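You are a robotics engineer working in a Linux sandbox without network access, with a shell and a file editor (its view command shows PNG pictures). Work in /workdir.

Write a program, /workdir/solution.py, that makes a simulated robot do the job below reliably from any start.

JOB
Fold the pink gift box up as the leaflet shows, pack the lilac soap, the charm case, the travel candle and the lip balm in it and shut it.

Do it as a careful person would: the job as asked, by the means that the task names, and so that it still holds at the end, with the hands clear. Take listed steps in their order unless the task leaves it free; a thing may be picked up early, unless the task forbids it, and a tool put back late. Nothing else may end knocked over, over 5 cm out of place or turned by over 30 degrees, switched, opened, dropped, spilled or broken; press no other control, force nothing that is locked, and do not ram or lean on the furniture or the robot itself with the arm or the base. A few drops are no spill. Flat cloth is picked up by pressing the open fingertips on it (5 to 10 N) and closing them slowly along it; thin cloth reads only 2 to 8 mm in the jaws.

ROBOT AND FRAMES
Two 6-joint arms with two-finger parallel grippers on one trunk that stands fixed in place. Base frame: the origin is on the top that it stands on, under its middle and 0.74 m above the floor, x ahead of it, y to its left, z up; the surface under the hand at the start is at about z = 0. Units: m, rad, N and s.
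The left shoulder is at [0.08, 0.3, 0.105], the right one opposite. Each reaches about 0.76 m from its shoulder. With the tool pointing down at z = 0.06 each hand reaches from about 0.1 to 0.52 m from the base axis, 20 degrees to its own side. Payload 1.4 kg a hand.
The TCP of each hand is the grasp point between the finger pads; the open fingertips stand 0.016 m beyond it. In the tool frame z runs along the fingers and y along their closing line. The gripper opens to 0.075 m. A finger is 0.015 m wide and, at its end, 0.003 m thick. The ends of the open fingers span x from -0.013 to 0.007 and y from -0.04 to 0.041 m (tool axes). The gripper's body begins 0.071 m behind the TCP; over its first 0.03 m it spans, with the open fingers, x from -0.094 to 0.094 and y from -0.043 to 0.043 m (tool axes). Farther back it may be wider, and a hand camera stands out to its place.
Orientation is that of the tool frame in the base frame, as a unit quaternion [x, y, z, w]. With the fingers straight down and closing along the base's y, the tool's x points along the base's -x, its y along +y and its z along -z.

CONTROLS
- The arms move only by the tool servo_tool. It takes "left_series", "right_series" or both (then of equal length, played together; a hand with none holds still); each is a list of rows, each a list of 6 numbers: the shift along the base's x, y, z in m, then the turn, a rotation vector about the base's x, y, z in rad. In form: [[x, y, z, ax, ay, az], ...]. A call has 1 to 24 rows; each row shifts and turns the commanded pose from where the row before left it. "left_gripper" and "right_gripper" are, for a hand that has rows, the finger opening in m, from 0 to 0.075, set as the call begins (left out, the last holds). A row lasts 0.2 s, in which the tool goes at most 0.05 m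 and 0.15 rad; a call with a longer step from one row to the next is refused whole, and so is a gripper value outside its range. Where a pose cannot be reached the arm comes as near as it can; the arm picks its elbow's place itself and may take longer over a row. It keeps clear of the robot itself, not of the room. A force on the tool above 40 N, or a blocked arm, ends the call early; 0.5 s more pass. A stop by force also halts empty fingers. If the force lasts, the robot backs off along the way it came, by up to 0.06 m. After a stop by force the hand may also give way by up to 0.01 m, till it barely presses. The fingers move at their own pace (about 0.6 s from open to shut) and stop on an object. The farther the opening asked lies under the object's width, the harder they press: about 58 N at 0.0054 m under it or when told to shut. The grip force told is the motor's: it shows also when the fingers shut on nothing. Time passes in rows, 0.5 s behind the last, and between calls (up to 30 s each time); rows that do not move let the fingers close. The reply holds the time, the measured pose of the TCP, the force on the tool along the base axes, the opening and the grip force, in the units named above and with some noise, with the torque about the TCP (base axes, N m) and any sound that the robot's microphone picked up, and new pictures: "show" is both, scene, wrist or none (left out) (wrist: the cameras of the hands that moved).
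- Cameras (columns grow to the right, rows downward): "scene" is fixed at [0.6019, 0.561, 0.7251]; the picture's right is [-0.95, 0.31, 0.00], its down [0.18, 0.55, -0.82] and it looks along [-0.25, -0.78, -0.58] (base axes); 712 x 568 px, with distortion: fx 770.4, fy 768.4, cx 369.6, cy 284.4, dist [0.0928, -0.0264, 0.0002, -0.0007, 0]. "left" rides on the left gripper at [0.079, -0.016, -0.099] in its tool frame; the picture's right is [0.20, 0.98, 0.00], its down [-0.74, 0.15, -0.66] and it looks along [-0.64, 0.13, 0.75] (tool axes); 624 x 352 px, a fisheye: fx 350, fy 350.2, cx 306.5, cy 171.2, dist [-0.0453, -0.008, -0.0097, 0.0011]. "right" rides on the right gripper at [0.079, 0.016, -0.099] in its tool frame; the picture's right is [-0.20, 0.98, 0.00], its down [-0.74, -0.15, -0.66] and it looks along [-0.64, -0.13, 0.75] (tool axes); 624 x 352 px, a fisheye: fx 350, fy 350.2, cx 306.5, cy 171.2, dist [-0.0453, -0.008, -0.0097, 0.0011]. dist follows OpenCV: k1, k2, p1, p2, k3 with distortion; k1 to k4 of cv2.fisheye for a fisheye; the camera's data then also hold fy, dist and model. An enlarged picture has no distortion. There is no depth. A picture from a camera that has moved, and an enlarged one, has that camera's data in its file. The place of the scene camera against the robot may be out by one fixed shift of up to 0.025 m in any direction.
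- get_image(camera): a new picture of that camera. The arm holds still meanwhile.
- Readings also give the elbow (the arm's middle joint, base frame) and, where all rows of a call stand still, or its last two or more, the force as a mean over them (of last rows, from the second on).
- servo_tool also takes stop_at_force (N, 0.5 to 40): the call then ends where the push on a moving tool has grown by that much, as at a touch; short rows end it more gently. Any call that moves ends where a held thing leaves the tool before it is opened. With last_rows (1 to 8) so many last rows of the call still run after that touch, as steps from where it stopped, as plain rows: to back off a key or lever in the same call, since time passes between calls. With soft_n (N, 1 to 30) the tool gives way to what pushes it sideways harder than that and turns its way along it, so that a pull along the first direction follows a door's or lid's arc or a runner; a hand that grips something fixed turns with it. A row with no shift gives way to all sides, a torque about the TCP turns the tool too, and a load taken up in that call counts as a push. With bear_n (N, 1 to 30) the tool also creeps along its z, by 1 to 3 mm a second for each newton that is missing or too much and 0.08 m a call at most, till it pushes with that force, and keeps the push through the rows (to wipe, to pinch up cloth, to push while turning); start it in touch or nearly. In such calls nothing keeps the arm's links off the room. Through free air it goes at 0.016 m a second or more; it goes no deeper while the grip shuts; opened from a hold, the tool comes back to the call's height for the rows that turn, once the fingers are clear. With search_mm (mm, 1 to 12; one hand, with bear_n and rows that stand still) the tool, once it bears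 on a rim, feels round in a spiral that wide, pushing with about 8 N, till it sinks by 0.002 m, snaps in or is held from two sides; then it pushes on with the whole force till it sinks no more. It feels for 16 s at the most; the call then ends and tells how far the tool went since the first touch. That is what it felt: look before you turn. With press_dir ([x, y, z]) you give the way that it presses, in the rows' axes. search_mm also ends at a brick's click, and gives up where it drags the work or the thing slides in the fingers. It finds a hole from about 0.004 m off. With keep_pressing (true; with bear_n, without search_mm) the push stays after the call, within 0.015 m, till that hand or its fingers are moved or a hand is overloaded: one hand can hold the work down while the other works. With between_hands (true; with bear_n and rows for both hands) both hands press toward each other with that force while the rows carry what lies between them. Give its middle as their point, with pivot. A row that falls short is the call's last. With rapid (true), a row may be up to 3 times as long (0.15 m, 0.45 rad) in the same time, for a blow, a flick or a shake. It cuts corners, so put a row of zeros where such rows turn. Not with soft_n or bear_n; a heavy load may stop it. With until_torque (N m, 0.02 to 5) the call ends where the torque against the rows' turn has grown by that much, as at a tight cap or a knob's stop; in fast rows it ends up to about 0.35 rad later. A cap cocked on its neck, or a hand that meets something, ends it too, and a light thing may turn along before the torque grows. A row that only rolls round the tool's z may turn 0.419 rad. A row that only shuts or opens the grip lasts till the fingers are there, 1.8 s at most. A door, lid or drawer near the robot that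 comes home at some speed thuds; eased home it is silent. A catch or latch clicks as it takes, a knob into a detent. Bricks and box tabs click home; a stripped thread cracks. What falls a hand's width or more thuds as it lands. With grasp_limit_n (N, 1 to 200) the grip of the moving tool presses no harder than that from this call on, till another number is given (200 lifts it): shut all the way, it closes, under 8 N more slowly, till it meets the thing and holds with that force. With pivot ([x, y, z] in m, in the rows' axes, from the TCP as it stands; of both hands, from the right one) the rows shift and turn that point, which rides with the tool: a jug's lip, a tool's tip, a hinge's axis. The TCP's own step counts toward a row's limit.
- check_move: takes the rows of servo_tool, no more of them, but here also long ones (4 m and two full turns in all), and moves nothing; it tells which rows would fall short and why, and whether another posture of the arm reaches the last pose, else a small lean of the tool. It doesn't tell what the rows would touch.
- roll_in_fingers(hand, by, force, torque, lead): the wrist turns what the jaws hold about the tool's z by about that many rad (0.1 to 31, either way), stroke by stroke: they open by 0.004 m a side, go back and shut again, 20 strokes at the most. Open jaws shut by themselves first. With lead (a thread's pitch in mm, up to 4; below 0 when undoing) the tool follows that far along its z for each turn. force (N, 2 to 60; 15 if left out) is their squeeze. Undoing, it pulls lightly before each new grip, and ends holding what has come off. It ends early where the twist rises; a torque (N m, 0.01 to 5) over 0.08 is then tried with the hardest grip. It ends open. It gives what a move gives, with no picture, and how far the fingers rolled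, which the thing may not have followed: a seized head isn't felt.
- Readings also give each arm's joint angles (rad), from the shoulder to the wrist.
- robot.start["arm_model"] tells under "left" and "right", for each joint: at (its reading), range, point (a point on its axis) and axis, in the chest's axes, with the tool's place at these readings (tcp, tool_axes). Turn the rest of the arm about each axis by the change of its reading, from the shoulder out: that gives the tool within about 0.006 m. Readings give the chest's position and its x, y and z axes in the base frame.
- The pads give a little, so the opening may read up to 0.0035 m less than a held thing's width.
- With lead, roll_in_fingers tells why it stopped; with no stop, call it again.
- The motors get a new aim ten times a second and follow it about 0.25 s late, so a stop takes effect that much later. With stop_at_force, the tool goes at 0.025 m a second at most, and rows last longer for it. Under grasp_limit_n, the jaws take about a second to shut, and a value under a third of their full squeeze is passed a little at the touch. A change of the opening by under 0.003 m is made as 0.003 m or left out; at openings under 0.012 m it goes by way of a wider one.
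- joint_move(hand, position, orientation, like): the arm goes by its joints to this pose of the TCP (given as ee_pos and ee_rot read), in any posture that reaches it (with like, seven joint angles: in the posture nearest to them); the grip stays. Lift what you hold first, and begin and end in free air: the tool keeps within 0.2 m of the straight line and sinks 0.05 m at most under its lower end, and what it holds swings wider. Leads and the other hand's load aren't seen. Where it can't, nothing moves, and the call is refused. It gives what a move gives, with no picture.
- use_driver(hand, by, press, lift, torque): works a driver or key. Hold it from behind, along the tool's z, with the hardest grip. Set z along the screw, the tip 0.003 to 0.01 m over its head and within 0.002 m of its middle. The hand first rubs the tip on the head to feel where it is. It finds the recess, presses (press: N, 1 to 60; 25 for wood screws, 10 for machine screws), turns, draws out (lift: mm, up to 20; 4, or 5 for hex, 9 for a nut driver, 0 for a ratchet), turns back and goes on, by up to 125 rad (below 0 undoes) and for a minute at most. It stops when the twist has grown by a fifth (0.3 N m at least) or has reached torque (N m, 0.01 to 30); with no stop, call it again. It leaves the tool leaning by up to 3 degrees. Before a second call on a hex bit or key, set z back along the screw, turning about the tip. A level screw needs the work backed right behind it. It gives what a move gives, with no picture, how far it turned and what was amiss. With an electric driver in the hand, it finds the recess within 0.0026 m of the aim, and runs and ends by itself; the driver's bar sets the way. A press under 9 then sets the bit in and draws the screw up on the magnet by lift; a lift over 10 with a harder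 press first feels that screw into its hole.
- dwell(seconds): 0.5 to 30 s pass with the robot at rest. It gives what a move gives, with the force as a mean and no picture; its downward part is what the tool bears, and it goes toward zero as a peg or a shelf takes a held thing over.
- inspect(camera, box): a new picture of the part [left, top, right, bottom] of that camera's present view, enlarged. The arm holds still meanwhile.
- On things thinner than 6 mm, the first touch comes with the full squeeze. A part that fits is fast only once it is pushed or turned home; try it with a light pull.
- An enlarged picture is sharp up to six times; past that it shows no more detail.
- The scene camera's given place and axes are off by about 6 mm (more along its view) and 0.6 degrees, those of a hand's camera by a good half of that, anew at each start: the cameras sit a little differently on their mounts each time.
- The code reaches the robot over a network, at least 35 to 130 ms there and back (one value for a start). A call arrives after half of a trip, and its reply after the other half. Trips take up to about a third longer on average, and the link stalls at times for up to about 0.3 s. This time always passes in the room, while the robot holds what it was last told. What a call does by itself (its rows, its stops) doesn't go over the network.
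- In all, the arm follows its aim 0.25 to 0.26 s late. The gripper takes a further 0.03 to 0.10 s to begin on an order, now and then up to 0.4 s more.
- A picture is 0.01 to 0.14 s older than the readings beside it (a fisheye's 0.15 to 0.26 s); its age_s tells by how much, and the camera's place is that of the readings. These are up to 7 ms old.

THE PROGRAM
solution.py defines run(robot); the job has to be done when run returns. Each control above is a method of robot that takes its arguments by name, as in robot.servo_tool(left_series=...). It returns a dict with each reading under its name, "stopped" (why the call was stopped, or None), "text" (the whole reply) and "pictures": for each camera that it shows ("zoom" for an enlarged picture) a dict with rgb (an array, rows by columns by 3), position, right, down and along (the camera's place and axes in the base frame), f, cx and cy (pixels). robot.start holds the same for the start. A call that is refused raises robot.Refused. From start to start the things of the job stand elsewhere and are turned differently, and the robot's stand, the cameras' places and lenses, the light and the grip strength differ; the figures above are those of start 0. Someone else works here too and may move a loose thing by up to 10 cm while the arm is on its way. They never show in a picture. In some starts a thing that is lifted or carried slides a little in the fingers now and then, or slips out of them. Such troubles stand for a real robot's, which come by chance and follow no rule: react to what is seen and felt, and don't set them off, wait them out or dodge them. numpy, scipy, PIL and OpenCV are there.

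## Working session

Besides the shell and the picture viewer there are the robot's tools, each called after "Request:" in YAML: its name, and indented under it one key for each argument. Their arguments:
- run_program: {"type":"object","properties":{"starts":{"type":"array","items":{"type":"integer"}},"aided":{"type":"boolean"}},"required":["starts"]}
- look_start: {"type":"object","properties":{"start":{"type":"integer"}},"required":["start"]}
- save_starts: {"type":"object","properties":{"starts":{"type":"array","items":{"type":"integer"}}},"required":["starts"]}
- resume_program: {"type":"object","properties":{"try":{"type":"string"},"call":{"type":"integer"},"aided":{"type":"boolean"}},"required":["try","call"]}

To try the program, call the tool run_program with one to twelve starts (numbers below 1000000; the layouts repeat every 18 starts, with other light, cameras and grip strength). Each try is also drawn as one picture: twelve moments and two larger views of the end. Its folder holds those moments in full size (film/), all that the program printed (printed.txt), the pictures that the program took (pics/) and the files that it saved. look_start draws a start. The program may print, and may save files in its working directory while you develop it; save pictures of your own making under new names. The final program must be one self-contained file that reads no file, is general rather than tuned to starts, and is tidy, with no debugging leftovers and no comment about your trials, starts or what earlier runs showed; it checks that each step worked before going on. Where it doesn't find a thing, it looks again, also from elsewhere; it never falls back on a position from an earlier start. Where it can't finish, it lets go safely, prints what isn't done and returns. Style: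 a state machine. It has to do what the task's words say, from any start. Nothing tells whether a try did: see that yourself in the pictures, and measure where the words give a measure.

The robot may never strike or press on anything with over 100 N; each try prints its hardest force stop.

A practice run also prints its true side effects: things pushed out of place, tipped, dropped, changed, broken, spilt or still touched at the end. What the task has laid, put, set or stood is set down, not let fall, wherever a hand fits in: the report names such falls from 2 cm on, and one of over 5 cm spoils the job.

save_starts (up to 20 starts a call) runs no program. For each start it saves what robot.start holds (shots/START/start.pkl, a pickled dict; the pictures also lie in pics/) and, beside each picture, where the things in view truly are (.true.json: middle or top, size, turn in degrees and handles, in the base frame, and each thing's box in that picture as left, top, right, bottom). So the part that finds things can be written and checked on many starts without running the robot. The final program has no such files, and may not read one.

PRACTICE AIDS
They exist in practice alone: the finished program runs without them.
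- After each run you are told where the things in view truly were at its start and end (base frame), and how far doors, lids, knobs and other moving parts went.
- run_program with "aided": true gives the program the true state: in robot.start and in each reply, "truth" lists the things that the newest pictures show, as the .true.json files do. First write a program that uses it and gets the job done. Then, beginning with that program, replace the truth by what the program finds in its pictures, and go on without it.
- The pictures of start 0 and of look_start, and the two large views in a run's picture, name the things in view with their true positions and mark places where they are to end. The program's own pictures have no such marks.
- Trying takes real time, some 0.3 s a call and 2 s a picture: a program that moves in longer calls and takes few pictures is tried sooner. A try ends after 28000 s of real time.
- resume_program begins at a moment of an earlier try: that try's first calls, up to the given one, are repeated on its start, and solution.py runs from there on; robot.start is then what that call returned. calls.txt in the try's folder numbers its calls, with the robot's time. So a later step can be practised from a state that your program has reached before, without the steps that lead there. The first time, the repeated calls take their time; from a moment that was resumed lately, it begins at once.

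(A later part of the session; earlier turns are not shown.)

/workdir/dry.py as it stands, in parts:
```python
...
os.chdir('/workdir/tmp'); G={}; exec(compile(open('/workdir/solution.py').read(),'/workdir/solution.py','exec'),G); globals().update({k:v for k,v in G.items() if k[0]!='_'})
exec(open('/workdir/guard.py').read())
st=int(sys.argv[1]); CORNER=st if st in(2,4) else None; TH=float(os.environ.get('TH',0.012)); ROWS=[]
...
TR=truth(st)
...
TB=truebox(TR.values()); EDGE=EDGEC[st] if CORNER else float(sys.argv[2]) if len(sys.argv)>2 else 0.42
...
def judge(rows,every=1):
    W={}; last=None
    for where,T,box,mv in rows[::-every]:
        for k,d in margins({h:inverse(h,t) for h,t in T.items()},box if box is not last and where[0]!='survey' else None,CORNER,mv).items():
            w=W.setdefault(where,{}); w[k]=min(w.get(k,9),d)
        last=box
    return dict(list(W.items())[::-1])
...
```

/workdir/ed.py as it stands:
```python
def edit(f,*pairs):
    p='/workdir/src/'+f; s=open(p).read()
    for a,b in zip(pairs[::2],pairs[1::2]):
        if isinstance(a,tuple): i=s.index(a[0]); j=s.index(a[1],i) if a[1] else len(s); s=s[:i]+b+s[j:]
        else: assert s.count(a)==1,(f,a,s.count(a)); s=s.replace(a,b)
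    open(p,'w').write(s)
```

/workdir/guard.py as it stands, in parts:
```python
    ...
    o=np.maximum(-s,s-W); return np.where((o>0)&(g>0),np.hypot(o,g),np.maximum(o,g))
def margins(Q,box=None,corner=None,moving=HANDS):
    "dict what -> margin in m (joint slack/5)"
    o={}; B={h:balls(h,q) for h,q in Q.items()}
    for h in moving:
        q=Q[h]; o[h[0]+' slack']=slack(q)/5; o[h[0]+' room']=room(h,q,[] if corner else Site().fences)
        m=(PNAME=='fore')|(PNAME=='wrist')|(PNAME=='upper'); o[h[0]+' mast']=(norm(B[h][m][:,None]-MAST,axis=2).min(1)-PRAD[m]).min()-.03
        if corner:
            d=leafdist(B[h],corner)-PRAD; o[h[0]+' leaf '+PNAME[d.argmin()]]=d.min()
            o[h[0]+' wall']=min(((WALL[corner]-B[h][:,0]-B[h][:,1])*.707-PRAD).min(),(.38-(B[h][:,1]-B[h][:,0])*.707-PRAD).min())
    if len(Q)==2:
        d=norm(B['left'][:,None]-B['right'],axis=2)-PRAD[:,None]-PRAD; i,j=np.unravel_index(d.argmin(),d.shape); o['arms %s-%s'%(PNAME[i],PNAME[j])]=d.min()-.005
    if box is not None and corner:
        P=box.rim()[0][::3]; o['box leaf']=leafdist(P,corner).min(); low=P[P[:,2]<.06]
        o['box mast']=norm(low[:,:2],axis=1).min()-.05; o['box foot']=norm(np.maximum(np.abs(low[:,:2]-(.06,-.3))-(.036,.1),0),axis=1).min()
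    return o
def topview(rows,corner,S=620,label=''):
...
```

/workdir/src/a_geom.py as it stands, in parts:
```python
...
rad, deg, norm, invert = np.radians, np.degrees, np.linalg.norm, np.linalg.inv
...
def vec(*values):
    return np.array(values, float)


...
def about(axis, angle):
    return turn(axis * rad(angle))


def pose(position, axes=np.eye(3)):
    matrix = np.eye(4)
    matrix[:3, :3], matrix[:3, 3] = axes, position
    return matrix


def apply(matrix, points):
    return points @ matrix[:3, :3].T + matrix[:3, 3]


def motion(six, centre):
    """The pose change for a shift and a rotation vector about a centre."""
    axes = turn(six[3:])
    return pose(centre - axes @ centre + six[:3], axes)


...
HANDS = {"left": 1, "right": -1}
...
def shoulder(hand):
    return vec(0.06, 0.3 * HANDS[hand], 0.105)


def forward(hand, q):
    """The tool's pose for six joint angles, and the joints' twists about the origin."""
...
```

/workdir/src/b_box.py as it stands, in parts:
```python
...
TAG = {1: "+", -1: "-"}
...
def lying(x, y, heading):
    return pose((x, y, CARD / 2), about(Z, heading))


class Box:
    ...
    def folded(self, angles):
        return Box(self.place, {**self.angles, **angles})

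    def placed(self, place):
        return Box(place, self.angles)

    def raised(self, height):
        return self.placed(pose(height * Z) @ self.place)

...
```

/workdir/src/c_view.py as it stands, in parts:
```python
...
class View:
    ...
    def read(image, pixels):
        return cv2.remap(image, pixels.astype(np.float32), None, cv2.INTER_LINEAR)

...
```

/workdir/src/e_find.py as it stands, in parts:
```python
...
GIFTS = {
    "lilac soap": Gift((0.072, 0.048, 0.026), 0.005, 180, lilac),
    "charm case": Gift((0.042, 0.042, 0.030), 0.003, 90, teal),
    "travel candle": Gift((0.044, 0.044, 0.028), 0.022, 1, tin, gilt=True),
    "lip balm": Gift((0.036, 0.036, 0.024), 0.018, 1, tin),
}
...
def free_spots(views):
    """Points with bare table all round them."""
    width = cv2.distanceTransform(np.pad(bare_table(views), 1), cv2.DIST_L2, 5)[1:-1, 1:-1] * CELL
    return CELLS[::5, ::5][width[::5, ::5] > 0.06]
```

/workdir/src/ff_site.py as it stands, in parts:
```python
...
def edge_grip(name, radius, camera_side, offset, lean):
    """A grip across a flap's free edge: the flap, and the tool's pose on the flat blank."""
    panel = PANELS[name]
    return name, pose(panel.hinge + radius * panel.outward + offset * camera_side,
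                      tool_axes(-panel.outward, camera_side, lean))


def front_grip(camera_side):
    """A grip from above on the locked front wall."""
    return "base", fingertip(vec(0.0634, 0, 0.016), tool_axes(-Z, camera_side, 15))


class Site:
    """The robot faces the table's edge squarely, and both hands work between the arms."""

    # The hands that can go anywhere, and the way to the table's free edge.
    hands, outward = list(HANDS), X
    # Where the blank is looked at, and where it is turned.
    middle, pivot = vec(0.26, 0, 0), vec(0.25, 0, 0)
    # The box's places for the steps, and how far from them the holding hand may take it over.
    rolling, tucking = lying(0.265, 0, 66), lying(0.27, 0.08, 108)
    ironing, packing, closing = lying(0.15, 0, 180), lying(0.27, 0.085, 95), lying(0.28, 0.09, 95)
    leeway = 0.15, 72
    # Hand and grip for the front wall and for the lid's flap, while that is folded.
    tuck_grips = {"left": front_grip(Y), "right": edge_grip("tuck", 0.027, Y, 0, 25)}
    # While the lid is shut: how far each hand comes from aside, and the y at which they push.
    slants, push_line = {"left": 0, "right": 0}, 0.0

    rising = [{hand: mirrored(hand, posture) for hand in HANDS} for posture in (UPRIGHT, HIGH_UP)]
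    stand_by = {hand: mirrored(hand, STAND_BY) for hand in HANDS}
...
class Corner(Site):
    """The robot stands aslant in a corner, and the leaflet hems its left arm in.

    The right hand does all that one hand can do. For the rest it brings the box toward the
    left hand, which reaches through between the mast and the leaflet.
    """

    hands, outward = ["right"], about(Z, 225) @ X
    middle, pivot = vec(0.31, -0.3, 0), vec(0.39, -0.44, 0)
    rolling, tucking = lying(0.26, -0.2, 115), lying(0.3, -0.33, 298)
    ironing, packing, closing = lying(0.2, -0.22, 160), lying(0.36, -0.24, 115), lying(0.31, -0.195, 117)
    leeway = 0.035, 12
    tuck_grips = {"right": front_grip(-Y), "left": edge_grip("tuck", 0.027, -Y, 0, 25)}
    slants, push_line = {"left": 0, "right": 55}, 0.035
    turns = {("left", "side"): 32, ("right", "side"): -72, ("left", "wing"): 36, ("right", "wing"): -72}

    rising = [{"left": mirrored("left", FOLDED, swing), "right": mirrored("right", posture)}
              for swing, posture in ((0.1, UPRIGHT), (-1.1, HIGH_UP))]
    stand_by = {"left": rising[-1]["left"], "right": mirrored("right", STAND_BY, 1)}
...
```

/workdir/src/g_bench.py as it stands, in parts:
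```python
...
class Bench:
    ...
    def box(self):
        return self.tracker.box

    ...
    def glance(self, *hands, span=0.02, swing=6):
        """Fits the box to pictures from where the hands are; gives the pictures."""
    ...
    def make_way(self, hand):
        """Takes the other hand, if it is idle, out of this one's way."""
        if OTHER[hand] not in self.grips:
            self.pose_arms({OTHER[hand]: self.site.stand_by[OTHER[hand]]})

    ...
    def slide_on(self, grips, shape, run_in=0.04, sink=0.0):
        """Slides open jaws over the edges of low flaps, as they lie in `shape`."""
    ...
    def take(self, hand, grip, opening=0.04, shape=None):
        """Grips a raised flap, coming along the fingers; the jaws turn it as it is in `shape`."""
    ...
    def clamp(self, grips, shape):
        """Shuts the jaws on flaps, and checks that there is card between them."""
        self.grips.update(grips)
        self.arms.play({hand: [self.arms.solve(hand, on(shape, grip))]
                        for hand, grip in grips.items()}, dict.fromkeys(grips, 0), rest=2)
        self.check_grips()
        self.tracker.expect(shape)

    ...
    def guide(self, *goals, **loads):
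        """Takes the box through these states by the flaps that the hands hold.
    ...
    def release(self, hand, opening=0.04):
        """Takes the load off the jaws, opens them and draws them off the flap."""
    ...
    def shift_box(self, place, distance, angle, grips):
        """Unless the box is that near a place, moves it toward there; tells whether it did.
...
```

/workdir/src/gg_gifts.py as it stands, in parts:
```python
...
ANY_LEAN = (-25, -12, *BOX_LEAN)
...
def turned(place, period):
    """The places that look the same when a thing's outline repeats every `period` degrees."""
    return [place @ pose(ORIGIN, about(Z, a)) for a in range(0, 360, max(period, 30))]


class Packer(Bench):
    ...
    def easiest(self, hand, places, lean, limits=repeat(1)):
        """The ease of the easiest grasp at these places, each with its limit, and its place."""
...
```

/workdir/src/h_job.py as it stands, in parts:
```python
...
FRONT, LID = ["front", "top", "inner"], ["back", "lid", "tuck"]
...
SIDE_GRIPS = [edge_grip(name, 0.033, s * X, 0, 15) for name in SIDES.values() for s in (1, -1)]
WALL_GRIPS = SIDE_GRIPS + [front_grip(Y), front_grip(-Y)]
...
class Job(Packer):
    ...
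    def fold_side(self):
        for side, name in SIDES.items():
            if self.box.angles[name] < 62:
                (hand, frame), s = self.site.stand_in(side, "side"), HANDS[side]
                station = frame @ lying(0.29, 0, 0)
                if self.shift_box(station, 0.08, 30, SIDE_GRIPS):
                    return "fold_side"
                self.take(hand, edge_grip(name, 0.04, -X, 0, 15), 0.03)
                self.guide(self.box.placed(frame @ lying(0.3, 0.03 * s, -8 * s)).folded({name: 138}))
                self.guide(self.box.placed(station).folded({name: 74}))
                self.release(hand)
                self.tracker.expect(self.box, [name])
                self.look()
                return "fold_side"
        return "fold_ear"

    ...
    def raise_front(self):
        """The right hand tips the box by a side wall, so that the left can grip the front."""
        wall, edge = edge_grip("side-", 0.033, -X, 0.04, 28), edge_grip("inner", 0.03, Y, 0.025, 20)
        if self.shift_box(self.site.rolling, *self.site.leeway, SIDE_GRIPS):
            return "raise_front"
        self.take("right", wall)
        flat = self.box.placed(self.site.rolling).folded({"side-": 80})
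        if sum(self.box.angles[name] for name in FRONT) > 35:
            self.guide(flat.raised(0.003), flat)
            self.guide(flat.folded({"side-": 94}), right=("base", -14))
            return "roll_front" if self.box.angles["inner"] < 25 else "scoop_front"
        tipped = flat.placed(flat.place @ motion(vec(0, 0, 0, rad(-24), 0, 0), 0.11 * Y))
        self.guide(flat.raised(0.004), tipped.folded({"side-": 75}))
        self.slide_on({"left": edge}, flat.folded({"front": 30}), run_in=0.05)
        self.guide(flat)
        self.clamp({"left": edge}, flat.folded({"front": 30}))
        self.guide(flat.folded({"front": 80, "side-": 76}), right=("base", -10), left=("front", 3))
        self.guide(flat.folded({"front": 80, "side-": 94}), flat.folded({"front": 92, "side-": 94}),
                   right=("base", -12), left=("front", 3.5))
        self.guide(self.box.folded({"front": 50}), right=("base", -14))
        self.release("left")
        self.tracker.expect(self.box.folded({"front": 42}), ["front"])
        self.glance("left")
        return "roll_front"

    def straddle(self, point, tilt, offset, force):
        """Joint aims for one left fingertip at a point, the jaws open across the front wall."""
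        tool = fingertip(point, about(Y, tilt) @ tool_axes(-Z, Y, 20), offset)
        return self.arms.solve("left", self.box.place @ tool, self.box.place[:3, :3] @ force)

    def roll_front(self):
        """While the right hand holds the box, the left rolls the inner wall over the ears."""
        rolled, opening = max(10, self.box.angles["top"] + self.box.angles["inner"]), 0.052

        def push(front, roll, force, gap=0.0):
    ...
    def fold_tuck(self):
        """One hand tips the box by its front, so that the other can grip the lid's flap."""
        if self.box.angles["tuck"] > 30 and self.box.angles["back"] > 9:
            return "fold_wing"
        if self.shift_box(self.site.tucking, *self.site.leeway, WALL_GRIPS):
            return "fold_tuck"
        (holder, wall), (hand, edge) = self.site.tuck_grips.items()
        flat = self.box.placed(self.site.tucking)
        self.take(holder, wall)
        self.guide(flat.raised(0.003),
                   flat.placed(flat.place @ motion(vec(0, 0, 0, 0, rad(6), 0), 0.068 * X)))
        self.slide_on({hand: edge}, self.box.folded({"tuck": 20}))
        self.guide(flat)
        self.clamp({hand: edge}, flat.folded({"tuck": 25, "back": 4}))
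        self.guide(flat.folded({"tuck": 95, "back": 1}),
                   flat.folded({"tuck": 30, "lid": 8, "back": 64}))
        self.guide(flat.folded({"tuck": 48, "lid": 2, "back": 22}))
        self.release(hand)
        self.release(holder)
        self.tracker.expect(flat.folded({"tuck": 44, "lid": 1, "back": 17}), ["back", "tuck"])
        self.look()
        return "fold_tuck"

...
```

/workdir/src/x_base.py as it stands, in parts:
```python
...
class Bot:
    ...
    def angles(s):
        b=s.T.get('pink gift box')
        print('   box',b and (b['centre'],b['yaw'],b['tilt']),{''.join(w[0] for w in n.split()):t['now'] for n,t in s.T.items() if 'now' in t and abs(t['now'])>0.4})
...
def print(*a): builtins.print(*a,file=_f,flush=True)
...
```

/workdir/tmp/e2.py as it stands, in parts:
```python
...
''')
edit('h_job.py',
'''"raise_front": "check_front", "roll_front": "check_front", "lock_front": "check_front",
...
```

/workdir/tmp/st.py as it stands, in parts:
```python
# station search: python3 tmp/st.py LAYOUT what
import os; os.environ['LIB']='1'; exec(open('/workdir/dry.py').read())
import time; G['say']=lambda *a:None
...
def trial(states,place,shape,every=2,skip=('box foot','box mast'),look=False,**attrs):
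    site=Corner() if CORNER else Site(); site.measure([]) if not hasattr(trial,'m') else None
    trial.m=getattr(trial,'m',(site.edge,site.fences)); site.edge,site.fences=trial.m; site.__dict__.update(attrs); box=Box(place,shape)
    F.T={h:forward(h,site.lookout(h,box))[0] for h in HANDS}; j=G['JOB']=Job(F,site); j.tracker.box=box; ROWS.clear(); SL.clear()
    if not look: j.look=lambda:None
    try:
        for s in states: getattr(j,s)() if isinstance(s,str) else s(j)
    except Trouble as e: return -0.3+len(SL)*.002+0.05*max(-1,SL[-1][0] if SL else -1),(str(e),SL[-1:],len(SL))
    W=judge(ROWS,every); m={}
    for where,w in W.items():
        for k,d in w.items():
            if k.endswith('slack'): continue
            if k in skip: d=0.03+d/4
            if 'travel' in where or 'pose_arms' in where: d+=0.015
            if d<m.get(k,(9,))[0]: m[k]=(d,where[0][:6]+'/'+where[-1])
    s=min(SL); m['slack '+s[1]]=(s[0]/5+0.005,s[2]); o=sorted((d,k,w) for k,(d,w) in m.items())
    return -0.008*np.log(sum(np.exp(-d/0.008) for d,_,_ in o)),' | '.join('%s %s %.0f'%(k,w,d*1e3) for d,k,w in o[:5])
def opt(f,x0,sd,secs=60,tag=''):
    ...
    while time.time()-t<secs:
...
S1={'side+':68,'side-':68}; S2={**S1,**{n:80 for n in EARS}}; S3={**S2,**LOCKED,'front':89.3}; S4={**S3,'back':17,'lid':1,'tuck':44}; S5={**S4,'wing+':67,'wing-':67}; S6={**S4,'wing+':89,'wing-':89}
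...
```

View /workdir/tmp/a.png

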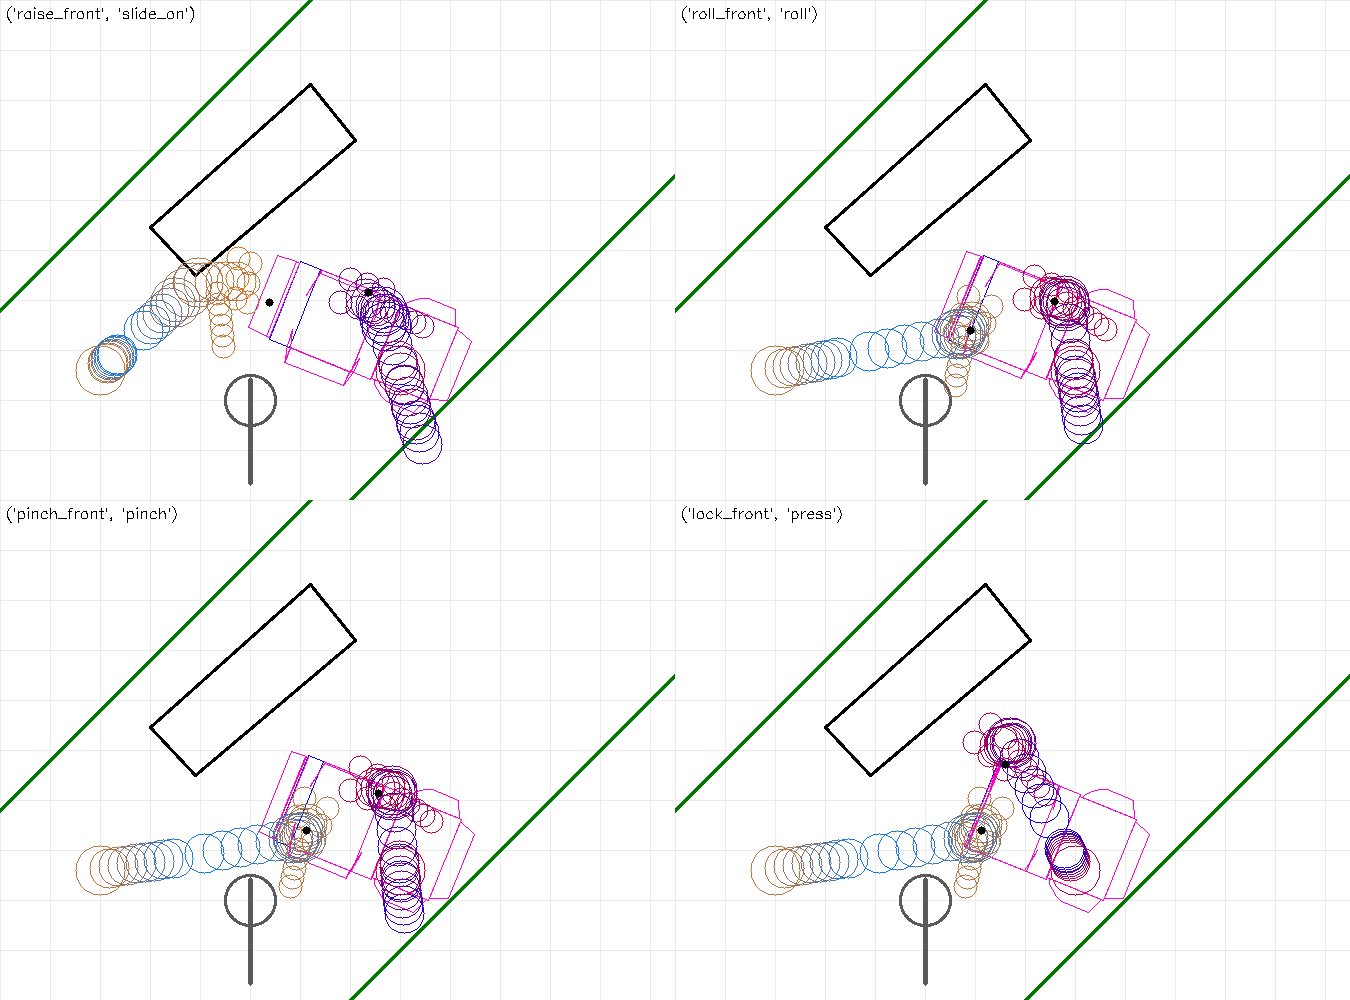

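```bash
cd /workdir && cat > tmp/q3.txt <<'E'
R=['raise_front','roll_front','pinch_front','lock_front']
f=lambda x,y,h: trial(R,lying(x,y,h),{**S2,'front':42},rolling=lying(x,y,h))
for x0 in ((.22,-.12,60),(.22,-.1,90),(.2,-.1,120)): opt(f,x0,(.03,.03,10),40,'roll')
f=lambda x,y,h: trial(R[:1],lying(x,y,h),S2,rolling=lying(x,y,h))
for x0 in ((.17,-.2,70),(.25,-.2,100),(.3,-.25,125)): opt(f,x0,(.03,.03,10),30,'raise')
E
(python3 tmp/st.py 4 < tmp/q3.txt > tmp/o4.txt &  python3 tmp/st.py 2 < tmp/q3.txt > tmp/o2.txt; wait); cat tmp/o4.txt; echo; cat tmp/o2.txt
```

```text
roll 199 [0.202, -0.125, 58.007] -3 arms body-body opt/pinch 0 | r room opt/hold_side 12 | l leaf body opt/roll_front 12 | l room opt/pinch 22 | box foot opt/clamp 30
roll 199 [0.203, -0.124, 58.958] -3 arms body-body opt/pinch -0 | l leaf body opt/roll_front 12 | r room opt/hold_side 16 | l room opt/pinch 22 | box foot opt/clamp 30
roll 224 [0.204, -0.127, 58.346] -3 arms body-body opt/pinch -0 | l leaf body opt/roll_front 12 | r room opt/hold_side 15 | l room opt/pinch 23 | box foot opt/clamp 30
raise 185 [0.181, -0.209, 75.87] 15 arms body-body opt/guide 23 | l leaf body opt/slide_on 29 | box foot opt/clamp 30 | slack r4 travel 34 | l room opt/clamp 35
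raise 162 [0.18, -0.212, 75.461] 16 arms body-body opt/guide 23 | l leaf wrist opt/slide_on 29 | box foot opt/clamp 30 | slack r4 travel 33 | l room opt/slide_on 36
raise 212 [0.179, -0.206, 76.903] 15 arms body-body opt/guide 23 | l leaf body opt/slide_on 30 | box foot opt/clamp 30 | l room opt/slide_on 31 | slack r4 travel 34

roll 205 [0.191, -0.053, 61.678] 5 arms body-body opt/pinch 9 | l leaf body opt/roll_front 18 | r room opt/hold_side 23 | box foot opt/clamp 30 | l room opt/pinch 35
roll 205 [0.191, -0.054, 62.067] 5 arms body-body opt/pinch 9 | l leaf body opt/roll_front 20 | r room opt/hold_side 23 | box foot opt/clamp 30 | l room opt/pinch 34
roll 227 [0.192, -0.054, 61.602] 5 arms body-body opt/pinch 9 | l leaf body opt/roll_front 19 | r room opt/hold_side 23 | box foot opt/clamp 30 | l room opt/pinch 35
raise 182 [0.187, -0.165, 76.06] 21 arms body-body opt/guide 29 | box foot opt/clamp 30 | l leaf wrist opt/slide_on 37 | box mast opt/guide 46 | r room opt/guide 48
raise 163 [0.183, -0.169, 75.883] 21 arms body-body opt/guide 28 | box foot opt/clamp 30 | l leaf wrist opt/slide_on 40 | r room opt/guide 45 | box mast opt/guide 46
raise 191 [0.181, -0.165, 76.681] 21 arms body-body opt/guide 29 | box foot opt/clamp 30 | l leaf body opt/slide_on 41 | r room opt/guide 44 | box mast opt/guide 45
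```

```bash
cd /workdir && ls -t runs | head -3 && pgrep -af python | head
```

```text
073_start75
073_start72
073_start84
```

```bash
cd /workdir && cat > tmp/q3.txt <<'E'
trial([],lying(.3,-.3,0),{}); j=G['JOB']; print(j.site.edge,j.site.fences)
spots=free_spots([]); im=topview([((),{'right':forward('right',vec(0,-.3,1.5,1.4,0,0))[0]},TB,0)],st,700); S=700; px=lambda p:(int((0.5-p[1])*S),int((0.8-p[0])*S))
for p in spots:
    e=[j.easiest('right',turned(pose(p),45),l)[0] for l in (12,26,40)]
    col=(0,160,0) if e[1]>.1 else (0,200,200) if e[0]>.1 else (255,0,0) if e[2]>.1 else (200,200,200)
    cv2.circle(im,px(p),4,col,-1)
for n in GIFTS:
    p=pose((*TR[n]['centre'][:2],0),about(Z,TR[n]['yaw']+90)); cv2.circle(im,px(p[:3,3]),16,(0,0,255),2); print(n,[round(j.easiest('right',turned(p,GIFTS[n].period),l)[0],2) for l in ANY_LEAN])
cv2.imwrite('m%d.png'%st,im)
E
python3 tmp/st.py 4 < tmp/q3.txt; python3 tmp/st.py 2 < tmp/q3.txt; python3 -c "
import cv2,numpy as np
cv2.imwrite('tmp/a.png',np.hstack([cv2.imread('tmp/m%d.png'%k)[:,200:] for k in (4,2)]))"
```

```text
Traceback (most recent call last):
  File "/workdir/tmp/st.py", line 33, in <module>
    exec(sys.stdin.read())
    ~~~~^^^^^^^^^^^^^^^^^^
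  File "<string>", line 1, in <module>
  File "/workdir/tmp/st.py", line 24, in trial
    s=min(SL); m['slack '+s[1]]=(s[0]/5+0.005,s[2]); o=sorted((d,k,w) for k,(d,w) in m.items())
ValueError: min() iterable argument is empty
Traceback (most recent call last):
  File "/workdir/tmp/st.py", line 33, in <module>
    exec(sys.stdin.read())
    ~~~~^^^^^^^^^^^^^^^^^^
  File "<string>", line 1, in <module>
  File "/workdir/tmp/st.py", line 24, in trial
    s=min(SL); m['slack '+s[1]]=(s[0]/5+0.005,s[2]); o=sorted((d,k,w) for k,(d,w) in m.items())
ValueError: min() iterable argument is empty
[ WARN:0@0.007] global loadsave.cpp:275 findDecoder imread_('tmp/m4.png'): can't open/read file: check file path/integrity
Traceback (most recent call last):
  File "<string>", line 3, in <module>
    cv2.imwrite('tmp/a.png',np.hstack([cv2.imread('tmp/m%d.png'%k)[:,200:] for k in (4,2)]))
                                       ~~~~~~~~~~~~~~~~~~~~~~~~~~~^^^^^^^^
TypeError: 'NoneType' object is not subscriptable
```

View /workdir/tmp/a.png

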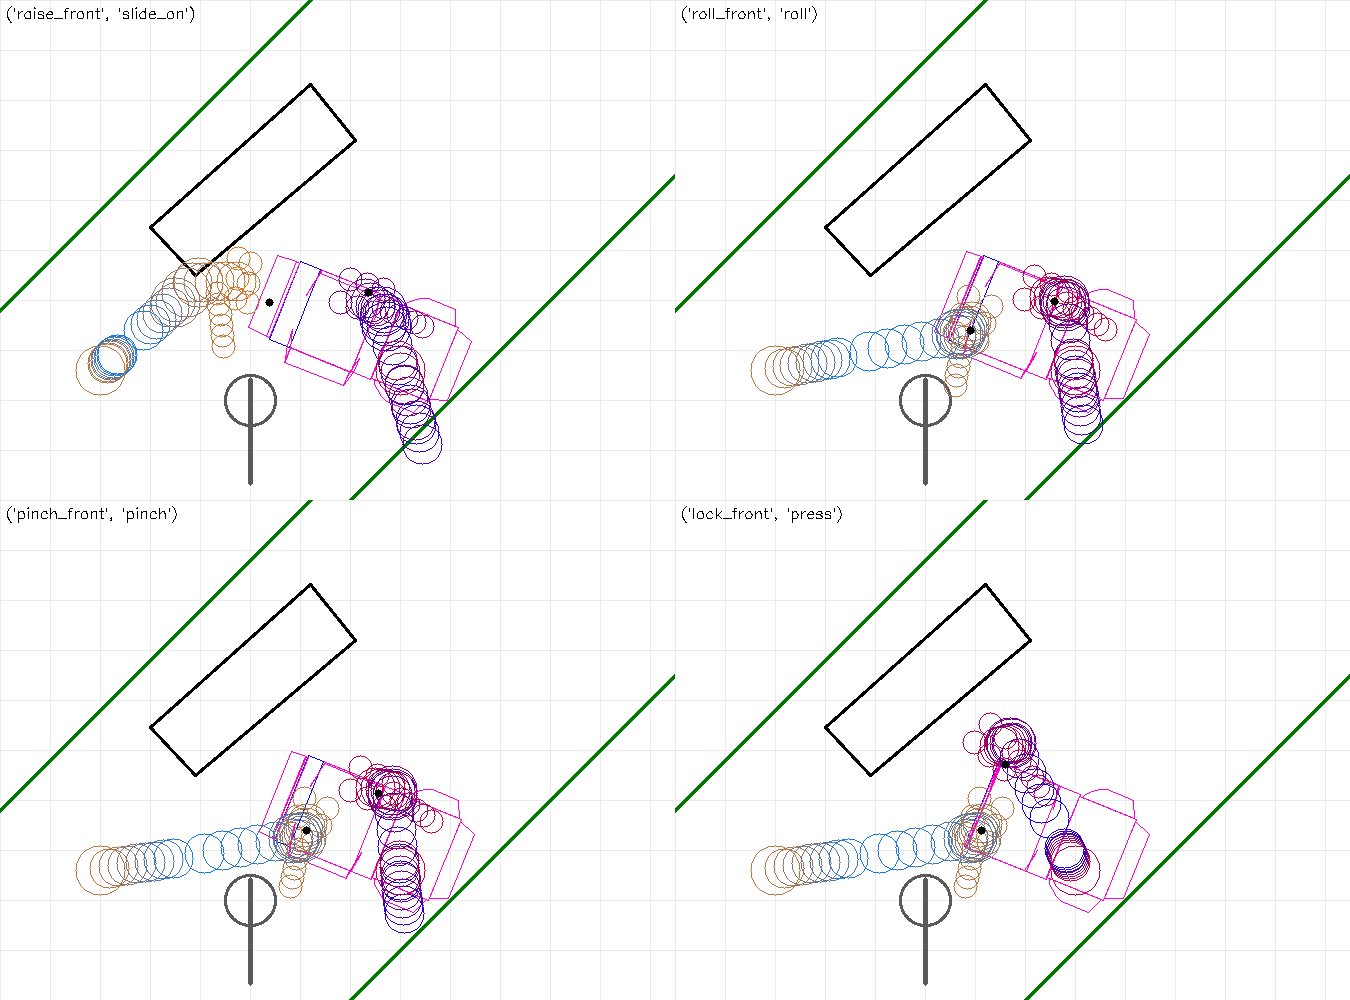

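```bash
cd /workdir && sed -i 's/s=min(SL); m/s=min(SL,default=(1,"","")); m/' tmp/st.py && python3 tmp/st.py 4 < tmp/q3.txt; python3 tmp/st.py 2 < tmp/q3.txt; python3 -c "
import cv2,numpy as np
cv2.imwrite('tmp/a.png',np.hstack([cv2.imread('tmp/m%d.png'%k)[:,200:] for k in (4,2)]))"
```

```text
0.28284271247461895 [(array([-0.6293, -0.6293,  0.45  ]), np.float64(0.21082388681076925))]
lilac soap [np.float64(0.28), np.float64(0.36), np.float64(0.39), np.float64(0.34), np.float64(0.09), np.float64(-0.05)]
charm case [np.float64(0.07), np.float64(0.13), np.float64(0.15), np.float64(0.05), np.float64(0.11), np.float64(0.01)]
travel candle [np.float64(0.36), np.float64(0.27), np.float64(0.17), np.float64(0.38), np.float64(0.8), np.float64(0.99)]
lip balm [np.float64(0.45), np.float64(0.41), np.float64(0.32), np.float64(0.53), np.float64(0.86), np.float64(0.85)]
0.21566756826189692 [(array([-0.6293, -0.6293,  0.45  ]), np.float64(0.2769030155126522))]
lilac soap [np.float64(0.26), np.float64(0.2), np.float64(0.09), np.float64(0.12), np.float64(0.32), np.float64(0.41)]
charm case [np.float64(0.28), np.float64(0.19), np.float64(0.05), np.float64(0.24), np.float64(0.71), 1.0]
travel candle [np.float64(0.47), np.float64(0.39), np.float64(0.41), np.float64(0.54), np.float64(0.46), np.float64(0.37)]
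lip balm [np.float64(0.36), np.float64(0.41), np.float64(0.31), np.float64(0.3), np.float64(0.33), np.float64(0.43)]
```

View /workdir/tmp/a.png

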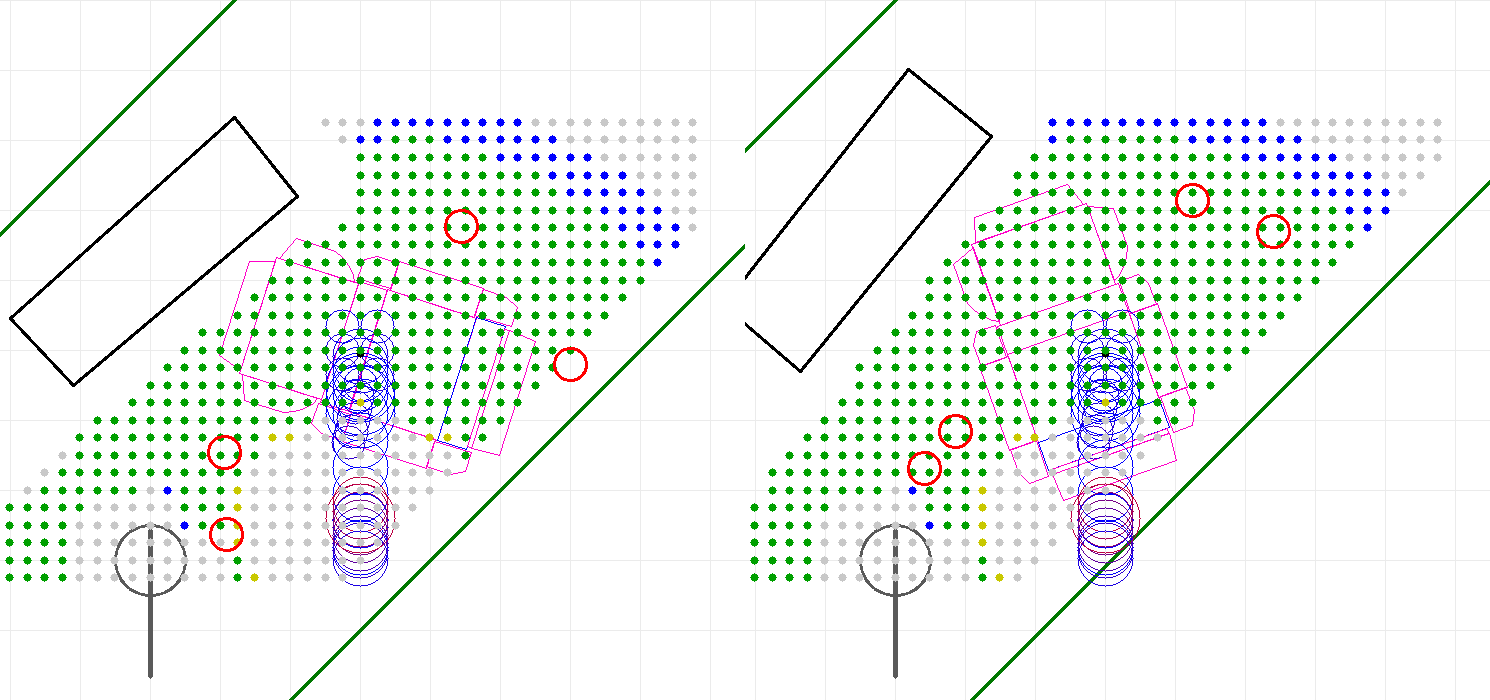

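```bash
cd /workdir && cat runs/0{69,71,72,73}*/out.txt 2>/dev/null | grep -E "\. pick|== (pack|clear_table)" | awk '/==/{s=$2} /pick/{print s,$4}' | sort | uniq -c; ls runs/073_start75
python3 - <<'E'
s=open('/workdir/guard.py').read()
s=s.replace('''    if len(Q)==2:
        d=norm''','''        if slide:
            P=apply(forward(h,q)[0],HULL); out=P@(Corner if corner else Site).outward-EDGE
            o[h[0]+' table']=np.maximum(P[:,2]+.012,out).min()
    if len(Q)==2:
        d=norm''').replace("moving=HANDS):","moving=HANDS,slide=False):")
s=s.replace("        o['box mast']=","        o['box park']=min(norm(P[:,:2]-g,axis=1).min() for g in PARK)-.045; o['box edge']=EDGE-apply(box.place,-.045*X)@Corner.outward-.02\n        o['box mast']=")
s+='''
HULL=np.array([(x,s*y,z) for s in(1,-1) for x,y,z in((-.008,.025,.016),(.005,.025,.016),(-.058,.04,-.04),(.005,.04,-.04),(-.095,.045,-.058),(.01,.045,-.071),(-.044,.04,-.1),(.085,.04,-.1))])
PARK=[(shoulder('right')+.575*about(Z,a)@X)[:2] for a in(-27,-19,-11,-3)]
'''
open('/workdir/guard.py','w').write(s)
s=open('/workdir/dry.py').read()
s=s.replace("else None,CORNER,mv).items()","else None,CORNER,mv,'slide_on' in where).items()")
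open('/workdir/dry.py','w').write(s)
s=open('/workdir/tmp/st.py').read()
s=s.replace("where[0][:6]+'/'+where[-1]","where[where[0]=='opt'][:6]+'/'+where[-1]")
open('/workdir/tmp/st.py','w').write(s)
E
cat > tmp/q3.txt <<'E'
print(trial(['lift_sides'],lying(EDGE-.022,0,0),{}))
print(trial(['raise_front'],Site.rolling,S2))
print(trial(['fold_tuck'],Site.tucking,S3))
print(trial(['fold_wing'],Site.ironing,S4))
print(trial(['fold_side'],lying(.29,0,0),{'side+':42,'side-':42}))
print(trial(['fold_ear'],lying(.29,0,0),S1))
E
python3 tmp/st.py 0 < tmp/q3.txt
cat > tmp/q3.txt <<'E'
def ov(s,inw,along,h,lean,back,hx):
    name='side'+TAG[s]; o=Corner.outward; c=(EDGE-inw)*o+along*np.cross(Z,o); place=lying(*c[:2],h-90*s); lean=np.clip(lean,-20,30)
    return trial(['lift_sides'],place,{'side-':42*(s>0)},overhang=lambda sides:(place,{'right':edge_grip(name,.033,s*X,-.088,lean)},pose(-back*o+hx*np.cross(Z,o))@place))
for s in(-1,1): opt(lambda *x:ov(s,*x),(.09,.66,160,10,.09,0),(.015,.03,8,8,.03,.03),40,'over %d'%s)
for b in (1,-1):
    f=lambda x,y,h,l: trial(['fold_tuck'],lying(x,y,h),S3,tucking=lying(x,y,h),tuck_grips={"right": front_grip(Y), "left": edge_grip("tuck", 0.027, b*Y, 0, np.clip(l,-20,30))})
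    opt(f,(.33,-.38,305,10),(.03,.03,10,15),35,'tuck %d'%b)
E
(python3 tmp/st.py 4 < tmp/q3.txt > tmp/o4.txt &  python3 tmp/st.py 2 < tmp/q3.txt > tmp/o2.txt; wait); cat tmp/o4.txt; echo; cat tmp/o2.txt
```

```text
      6 clear_table -12
      1 clear_table -25
      3 clear_table 0
     87 clear_table 12
     14 clear_table 26
      2 clear_table 40
      2 pack -12
     15 pack 0
     92 pack 12
     35 pack 26
      2 pack 40
calls.txt
film
film.png
log.pkl
out.txt
pics
printed.txt
solution.py
(np.float64(0.00419404713949282), 'l table lift_s/slide_on 10 | r table lift_s/slide_on 10 | arms body-body lift_s/guide 98 | slack l5 travel 107 | l room lift_s/release 127')
(np.float64(0.02134382006135744), 'l table raise_/slide_on 22 | arms body-wrist raise_/guide 39 | arms body-body raise_/guide 65 | l room raise_/release 68 | slack l5 clamp 97')
(np.float64(0.026199003325133027), 'r table fold_t/slide_on 27 | slack r4 guide 46 | arms wrist-wrist fold_t/guide 66 | l room fold_t/guide 91 | r room fold_t/release 102')
(np.float64(0.002497165489436908), 'r table fold_w/slide_on 3 | slack r4 guide 35 | r room fold_w/slide_on 63 | arms body-wrist fold_w/guide 101 | l room fold_w/pose_arms 110')
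(np.float64(0.014537937547779038), 'slack l4 guide 15 | l room fold_s/travel 62 | r room fold_s/pose_arms 110 | arms wrist-body fold_s/guide 120 | l mast fold_s/guide 190')
(np.float64(0.02118085181846594), 'slack l6 travel 22 | l room fold_e/clamp 37 | r room fold_e/pose_arms 110 | l mast fold_e/guide 148 | arms cam-cam fold_e/pose_arms 211')
over -1 513 [0.052, 0.656, 164.644, -2.171, 0.032, -0.027] 54 l room ov/pose_arms 61 | box foot ov/release 63 | box edge ov/clamp 71 | r table ov/slide_on 75 | box park ov/release 75
over 1 560 [0.088, 0.684, 200.295, 29.989, 0.01, -0.034] 42 box edge ov/clamp 49 | r table ov/slide_on 50 | l room ov/pose_arms 61 | box foot ov/release 61 | box park ov/clamp 65
tuck 1 548 [0.326, -0.322, 319.751, 27.068] -228 ('the left hand cannot reach its goal', [(np.float64(-0.12392916751618799), 'l0', 'guide')], 39)
tuck -1 494 [0.154, -0.323, 305.29, -19.573] -222 ('the left hand cannot reach its goal', [(np.float64(-0.12326156941007582), 'l4', 'guide')], 42)

over -1 502 [0.054, 0.615, 166.44, -12.074, 0.036, -0.023] 52 box foot ov/clamp 60 | l room ov/pose_arms 61 | box park ov/clamp 70 | r table ov/slide_on 72 | box edge ov/clamp 73
over 1 526 [0.107, 0.59, 179.903, -11.514, 0.021, -0.03] 34 r table ov/slide_on 36 | box edge ov/clamp 55 | box foot ov/clamp 57 | l room ov/pose_arms 61 | box park ov/clamp 67
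tuck 1 552 [0.326, -0.322, 319.751, 27.068] -228 ('the left hand cannot reach its goal', [(np.float64(-0.12392916751618799), 'l0', 'guide')], 39)
tuck -1 491 [0.154, -0.323, 305.29, -19.573] -222 ('the left hand cannot reach its goal', [(np.float64(-0.12326156941007582), 'l4', 'guide')], 42)
```

```bash
cd /workdir && cat ed.py && python3 - <<'E'
from ed import edit
edit('h_job.py',('''        if self.shift_box(self.site.rolling, *self.site.leeway, SIDE_GRIPS):''','''        tipped = flat.placed('''),
'''        creased = sum(self.box.angles[name] for name in FRONT) > 35
        station = self.site.rolling if creased else self.site.raising
        if self.shift_box(station, *self.site.leeway, SIDE_GRIPS):
            return "raise_front"
        self.take("right", wall)
        flat = self.box.placed(station).folded({"side-": 80})
        if creased:
            self.hold_down(flat)
            return "roll_front" if self.box.angles["inner"] < 25 else "scoop_front"
''',
'''        self.glance("left")
        return "roll_front"
''','''        self.glance("left")
        if station is not self.site.rolling:
            self.make_way("right")
            self.hold_down(self.box.folded({"side-": 94}))
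        return "roll_front"

    def hold_down(self, box):
        """The right hand takes the box to where its front is rolled, and bears down on it."""
        box = box.placed(self.site.rolling)
        self.guide(box.raised(0.003), box)
        self.guide(box.folded({"side-": 94}), right=("base", -14))
''',
('''        if self.shift_box(self.site.tucking''','''        self.release(hand)
        self.release(holder)'''),
'''        if self.shift_box(self.site.tipping, *self.site.leeway, WALL_GRIPS):
            return "fold_tuck"
        (holder, wall), (hand, edge) = self.site.tuck_grips.items()
        flat = self.box.placed(self.site.tipping)
        self.take(holder, wall)
        self.guide(flat.raised(0.003),
                   flat.placed(flat.place @ motion(vec(0, 0, 0, 0, rad(6), 0), 0.068 * X)))
        self.slide_on({hand: edge}, self.box.folded({"tuck": 20}))
        self.guide(flat)
        self.clamp({hand: edge}, flat.folded({"tuck": 25, "back": 4}))
        flat = flat.placed(self.site.tucking)
        self.guide(flat.folded({"tuck": 95, "back": 1}),
                   flat.folded({"tuck": 30, "lid": 8, "back": 64}))
        self.guide(flat.folded({"tuck": 48, "lid": 2, "back": 22}))
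''')
edit('ff_site.py','''    rolling, tucking = lying(0.265, 0, 66), lying(0.27, 0.08, 108)
''','''    raising = rolling = lying(0.265, 0, 66)
    tipping = tucking = lying(0.27, 0.08, 108)
''','''    rolling, tucking = lying(0.26, -0.2, 115), lying(0.3, -0.33, 298)
''','''    raising, rolling = lying(0.18, -0.208, 76), lying(0.2, -0.128, 59)
    tipping, tucking = lying(0.33, -0.38, 305), lying(0.26, -0.22, 305)
''')
E
./mkdev; cat > tmp/q3.txt <<'E'
for a in (1,-1):
    f=lambda x,y,h,l,x2,y2,h2: trial(['fold_tuck'],lying(x,y,h),S3,tipping=lying(x,y,h),tucking=lying(x2,y2,h2),tuck_grips={"right": front_grip(a*Y), "left": edge_grip("tuck", 0.027, B*Y, 0, np.clip(l,-20,30))})
    opt(f,(.33,-.38,300,10,.24,-.2,305),(.03,.03,10,15,.03,.03,10),70,'tuck %d %d'%(a,B))
E
( (echo B=1; cat tmp/q3.txt) | python3 tmp/st.py 4 > tmp/o4.txt &  (echo B=-1; cat tmp/q3.txt) | python3 tmp/st.py 4 > tmp/o2.txt; wait); cat tmp/o4.txt; echo; cat tmp/o2.txt
```

```text
def edit(f,*pairs):
    p='/workdir/src/'+f; s=open(p).read()
    for a,b in zip(pairs[::2],pairs[1::2]):
        if isinstance(a,tuple): i=s.index(a[0]); j=s.index(a[1],i) if a[1] else len(s); s=s[:i]+b+s[j:]
        else: assert s.count(a)==1,(f,a,s.count(a)); s=s.replace(a,b)
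    open(p,'w').write(s)
tuck 1 1 976 [0.265, -0.422, 311.187, 30.209, 0.324, -0.25, 339.351] -222 ('the left hand cannot reach its goal', [(np.float64(-0.1208692210603522), 'l0', 'guide')], 42)
tuck -1 1 452 [0.377, -0.528, 277.344, 36.611, 0.205, -0.049, 318.154] 7 l room fold_t/guide 16 | slack l4 guide 16 | box mast fold_t/release 20 | l table fold_t/slide_on 29 | l leaf cam fold_t/clamp 29

tuck 1 -1 1055 [0.306, -0.416, 312.073, -56.26, 0.39, -0.246, 330.38] -222 ('the left hand cannot reach its goal', [(np.float64(-0.12713153545729616), 'l4', 'guide')], 42)
tuck -1 -1 510 [0.281, -0.412, 281.889, -50.647, 0.24, -0.079, 318.977] -3 slack l4 guide -2 | l room fold_t/guide 20 | l wall fold_t/release 22 | box mast fold_t/release 26 | l table fold_t/slide_on 28
```

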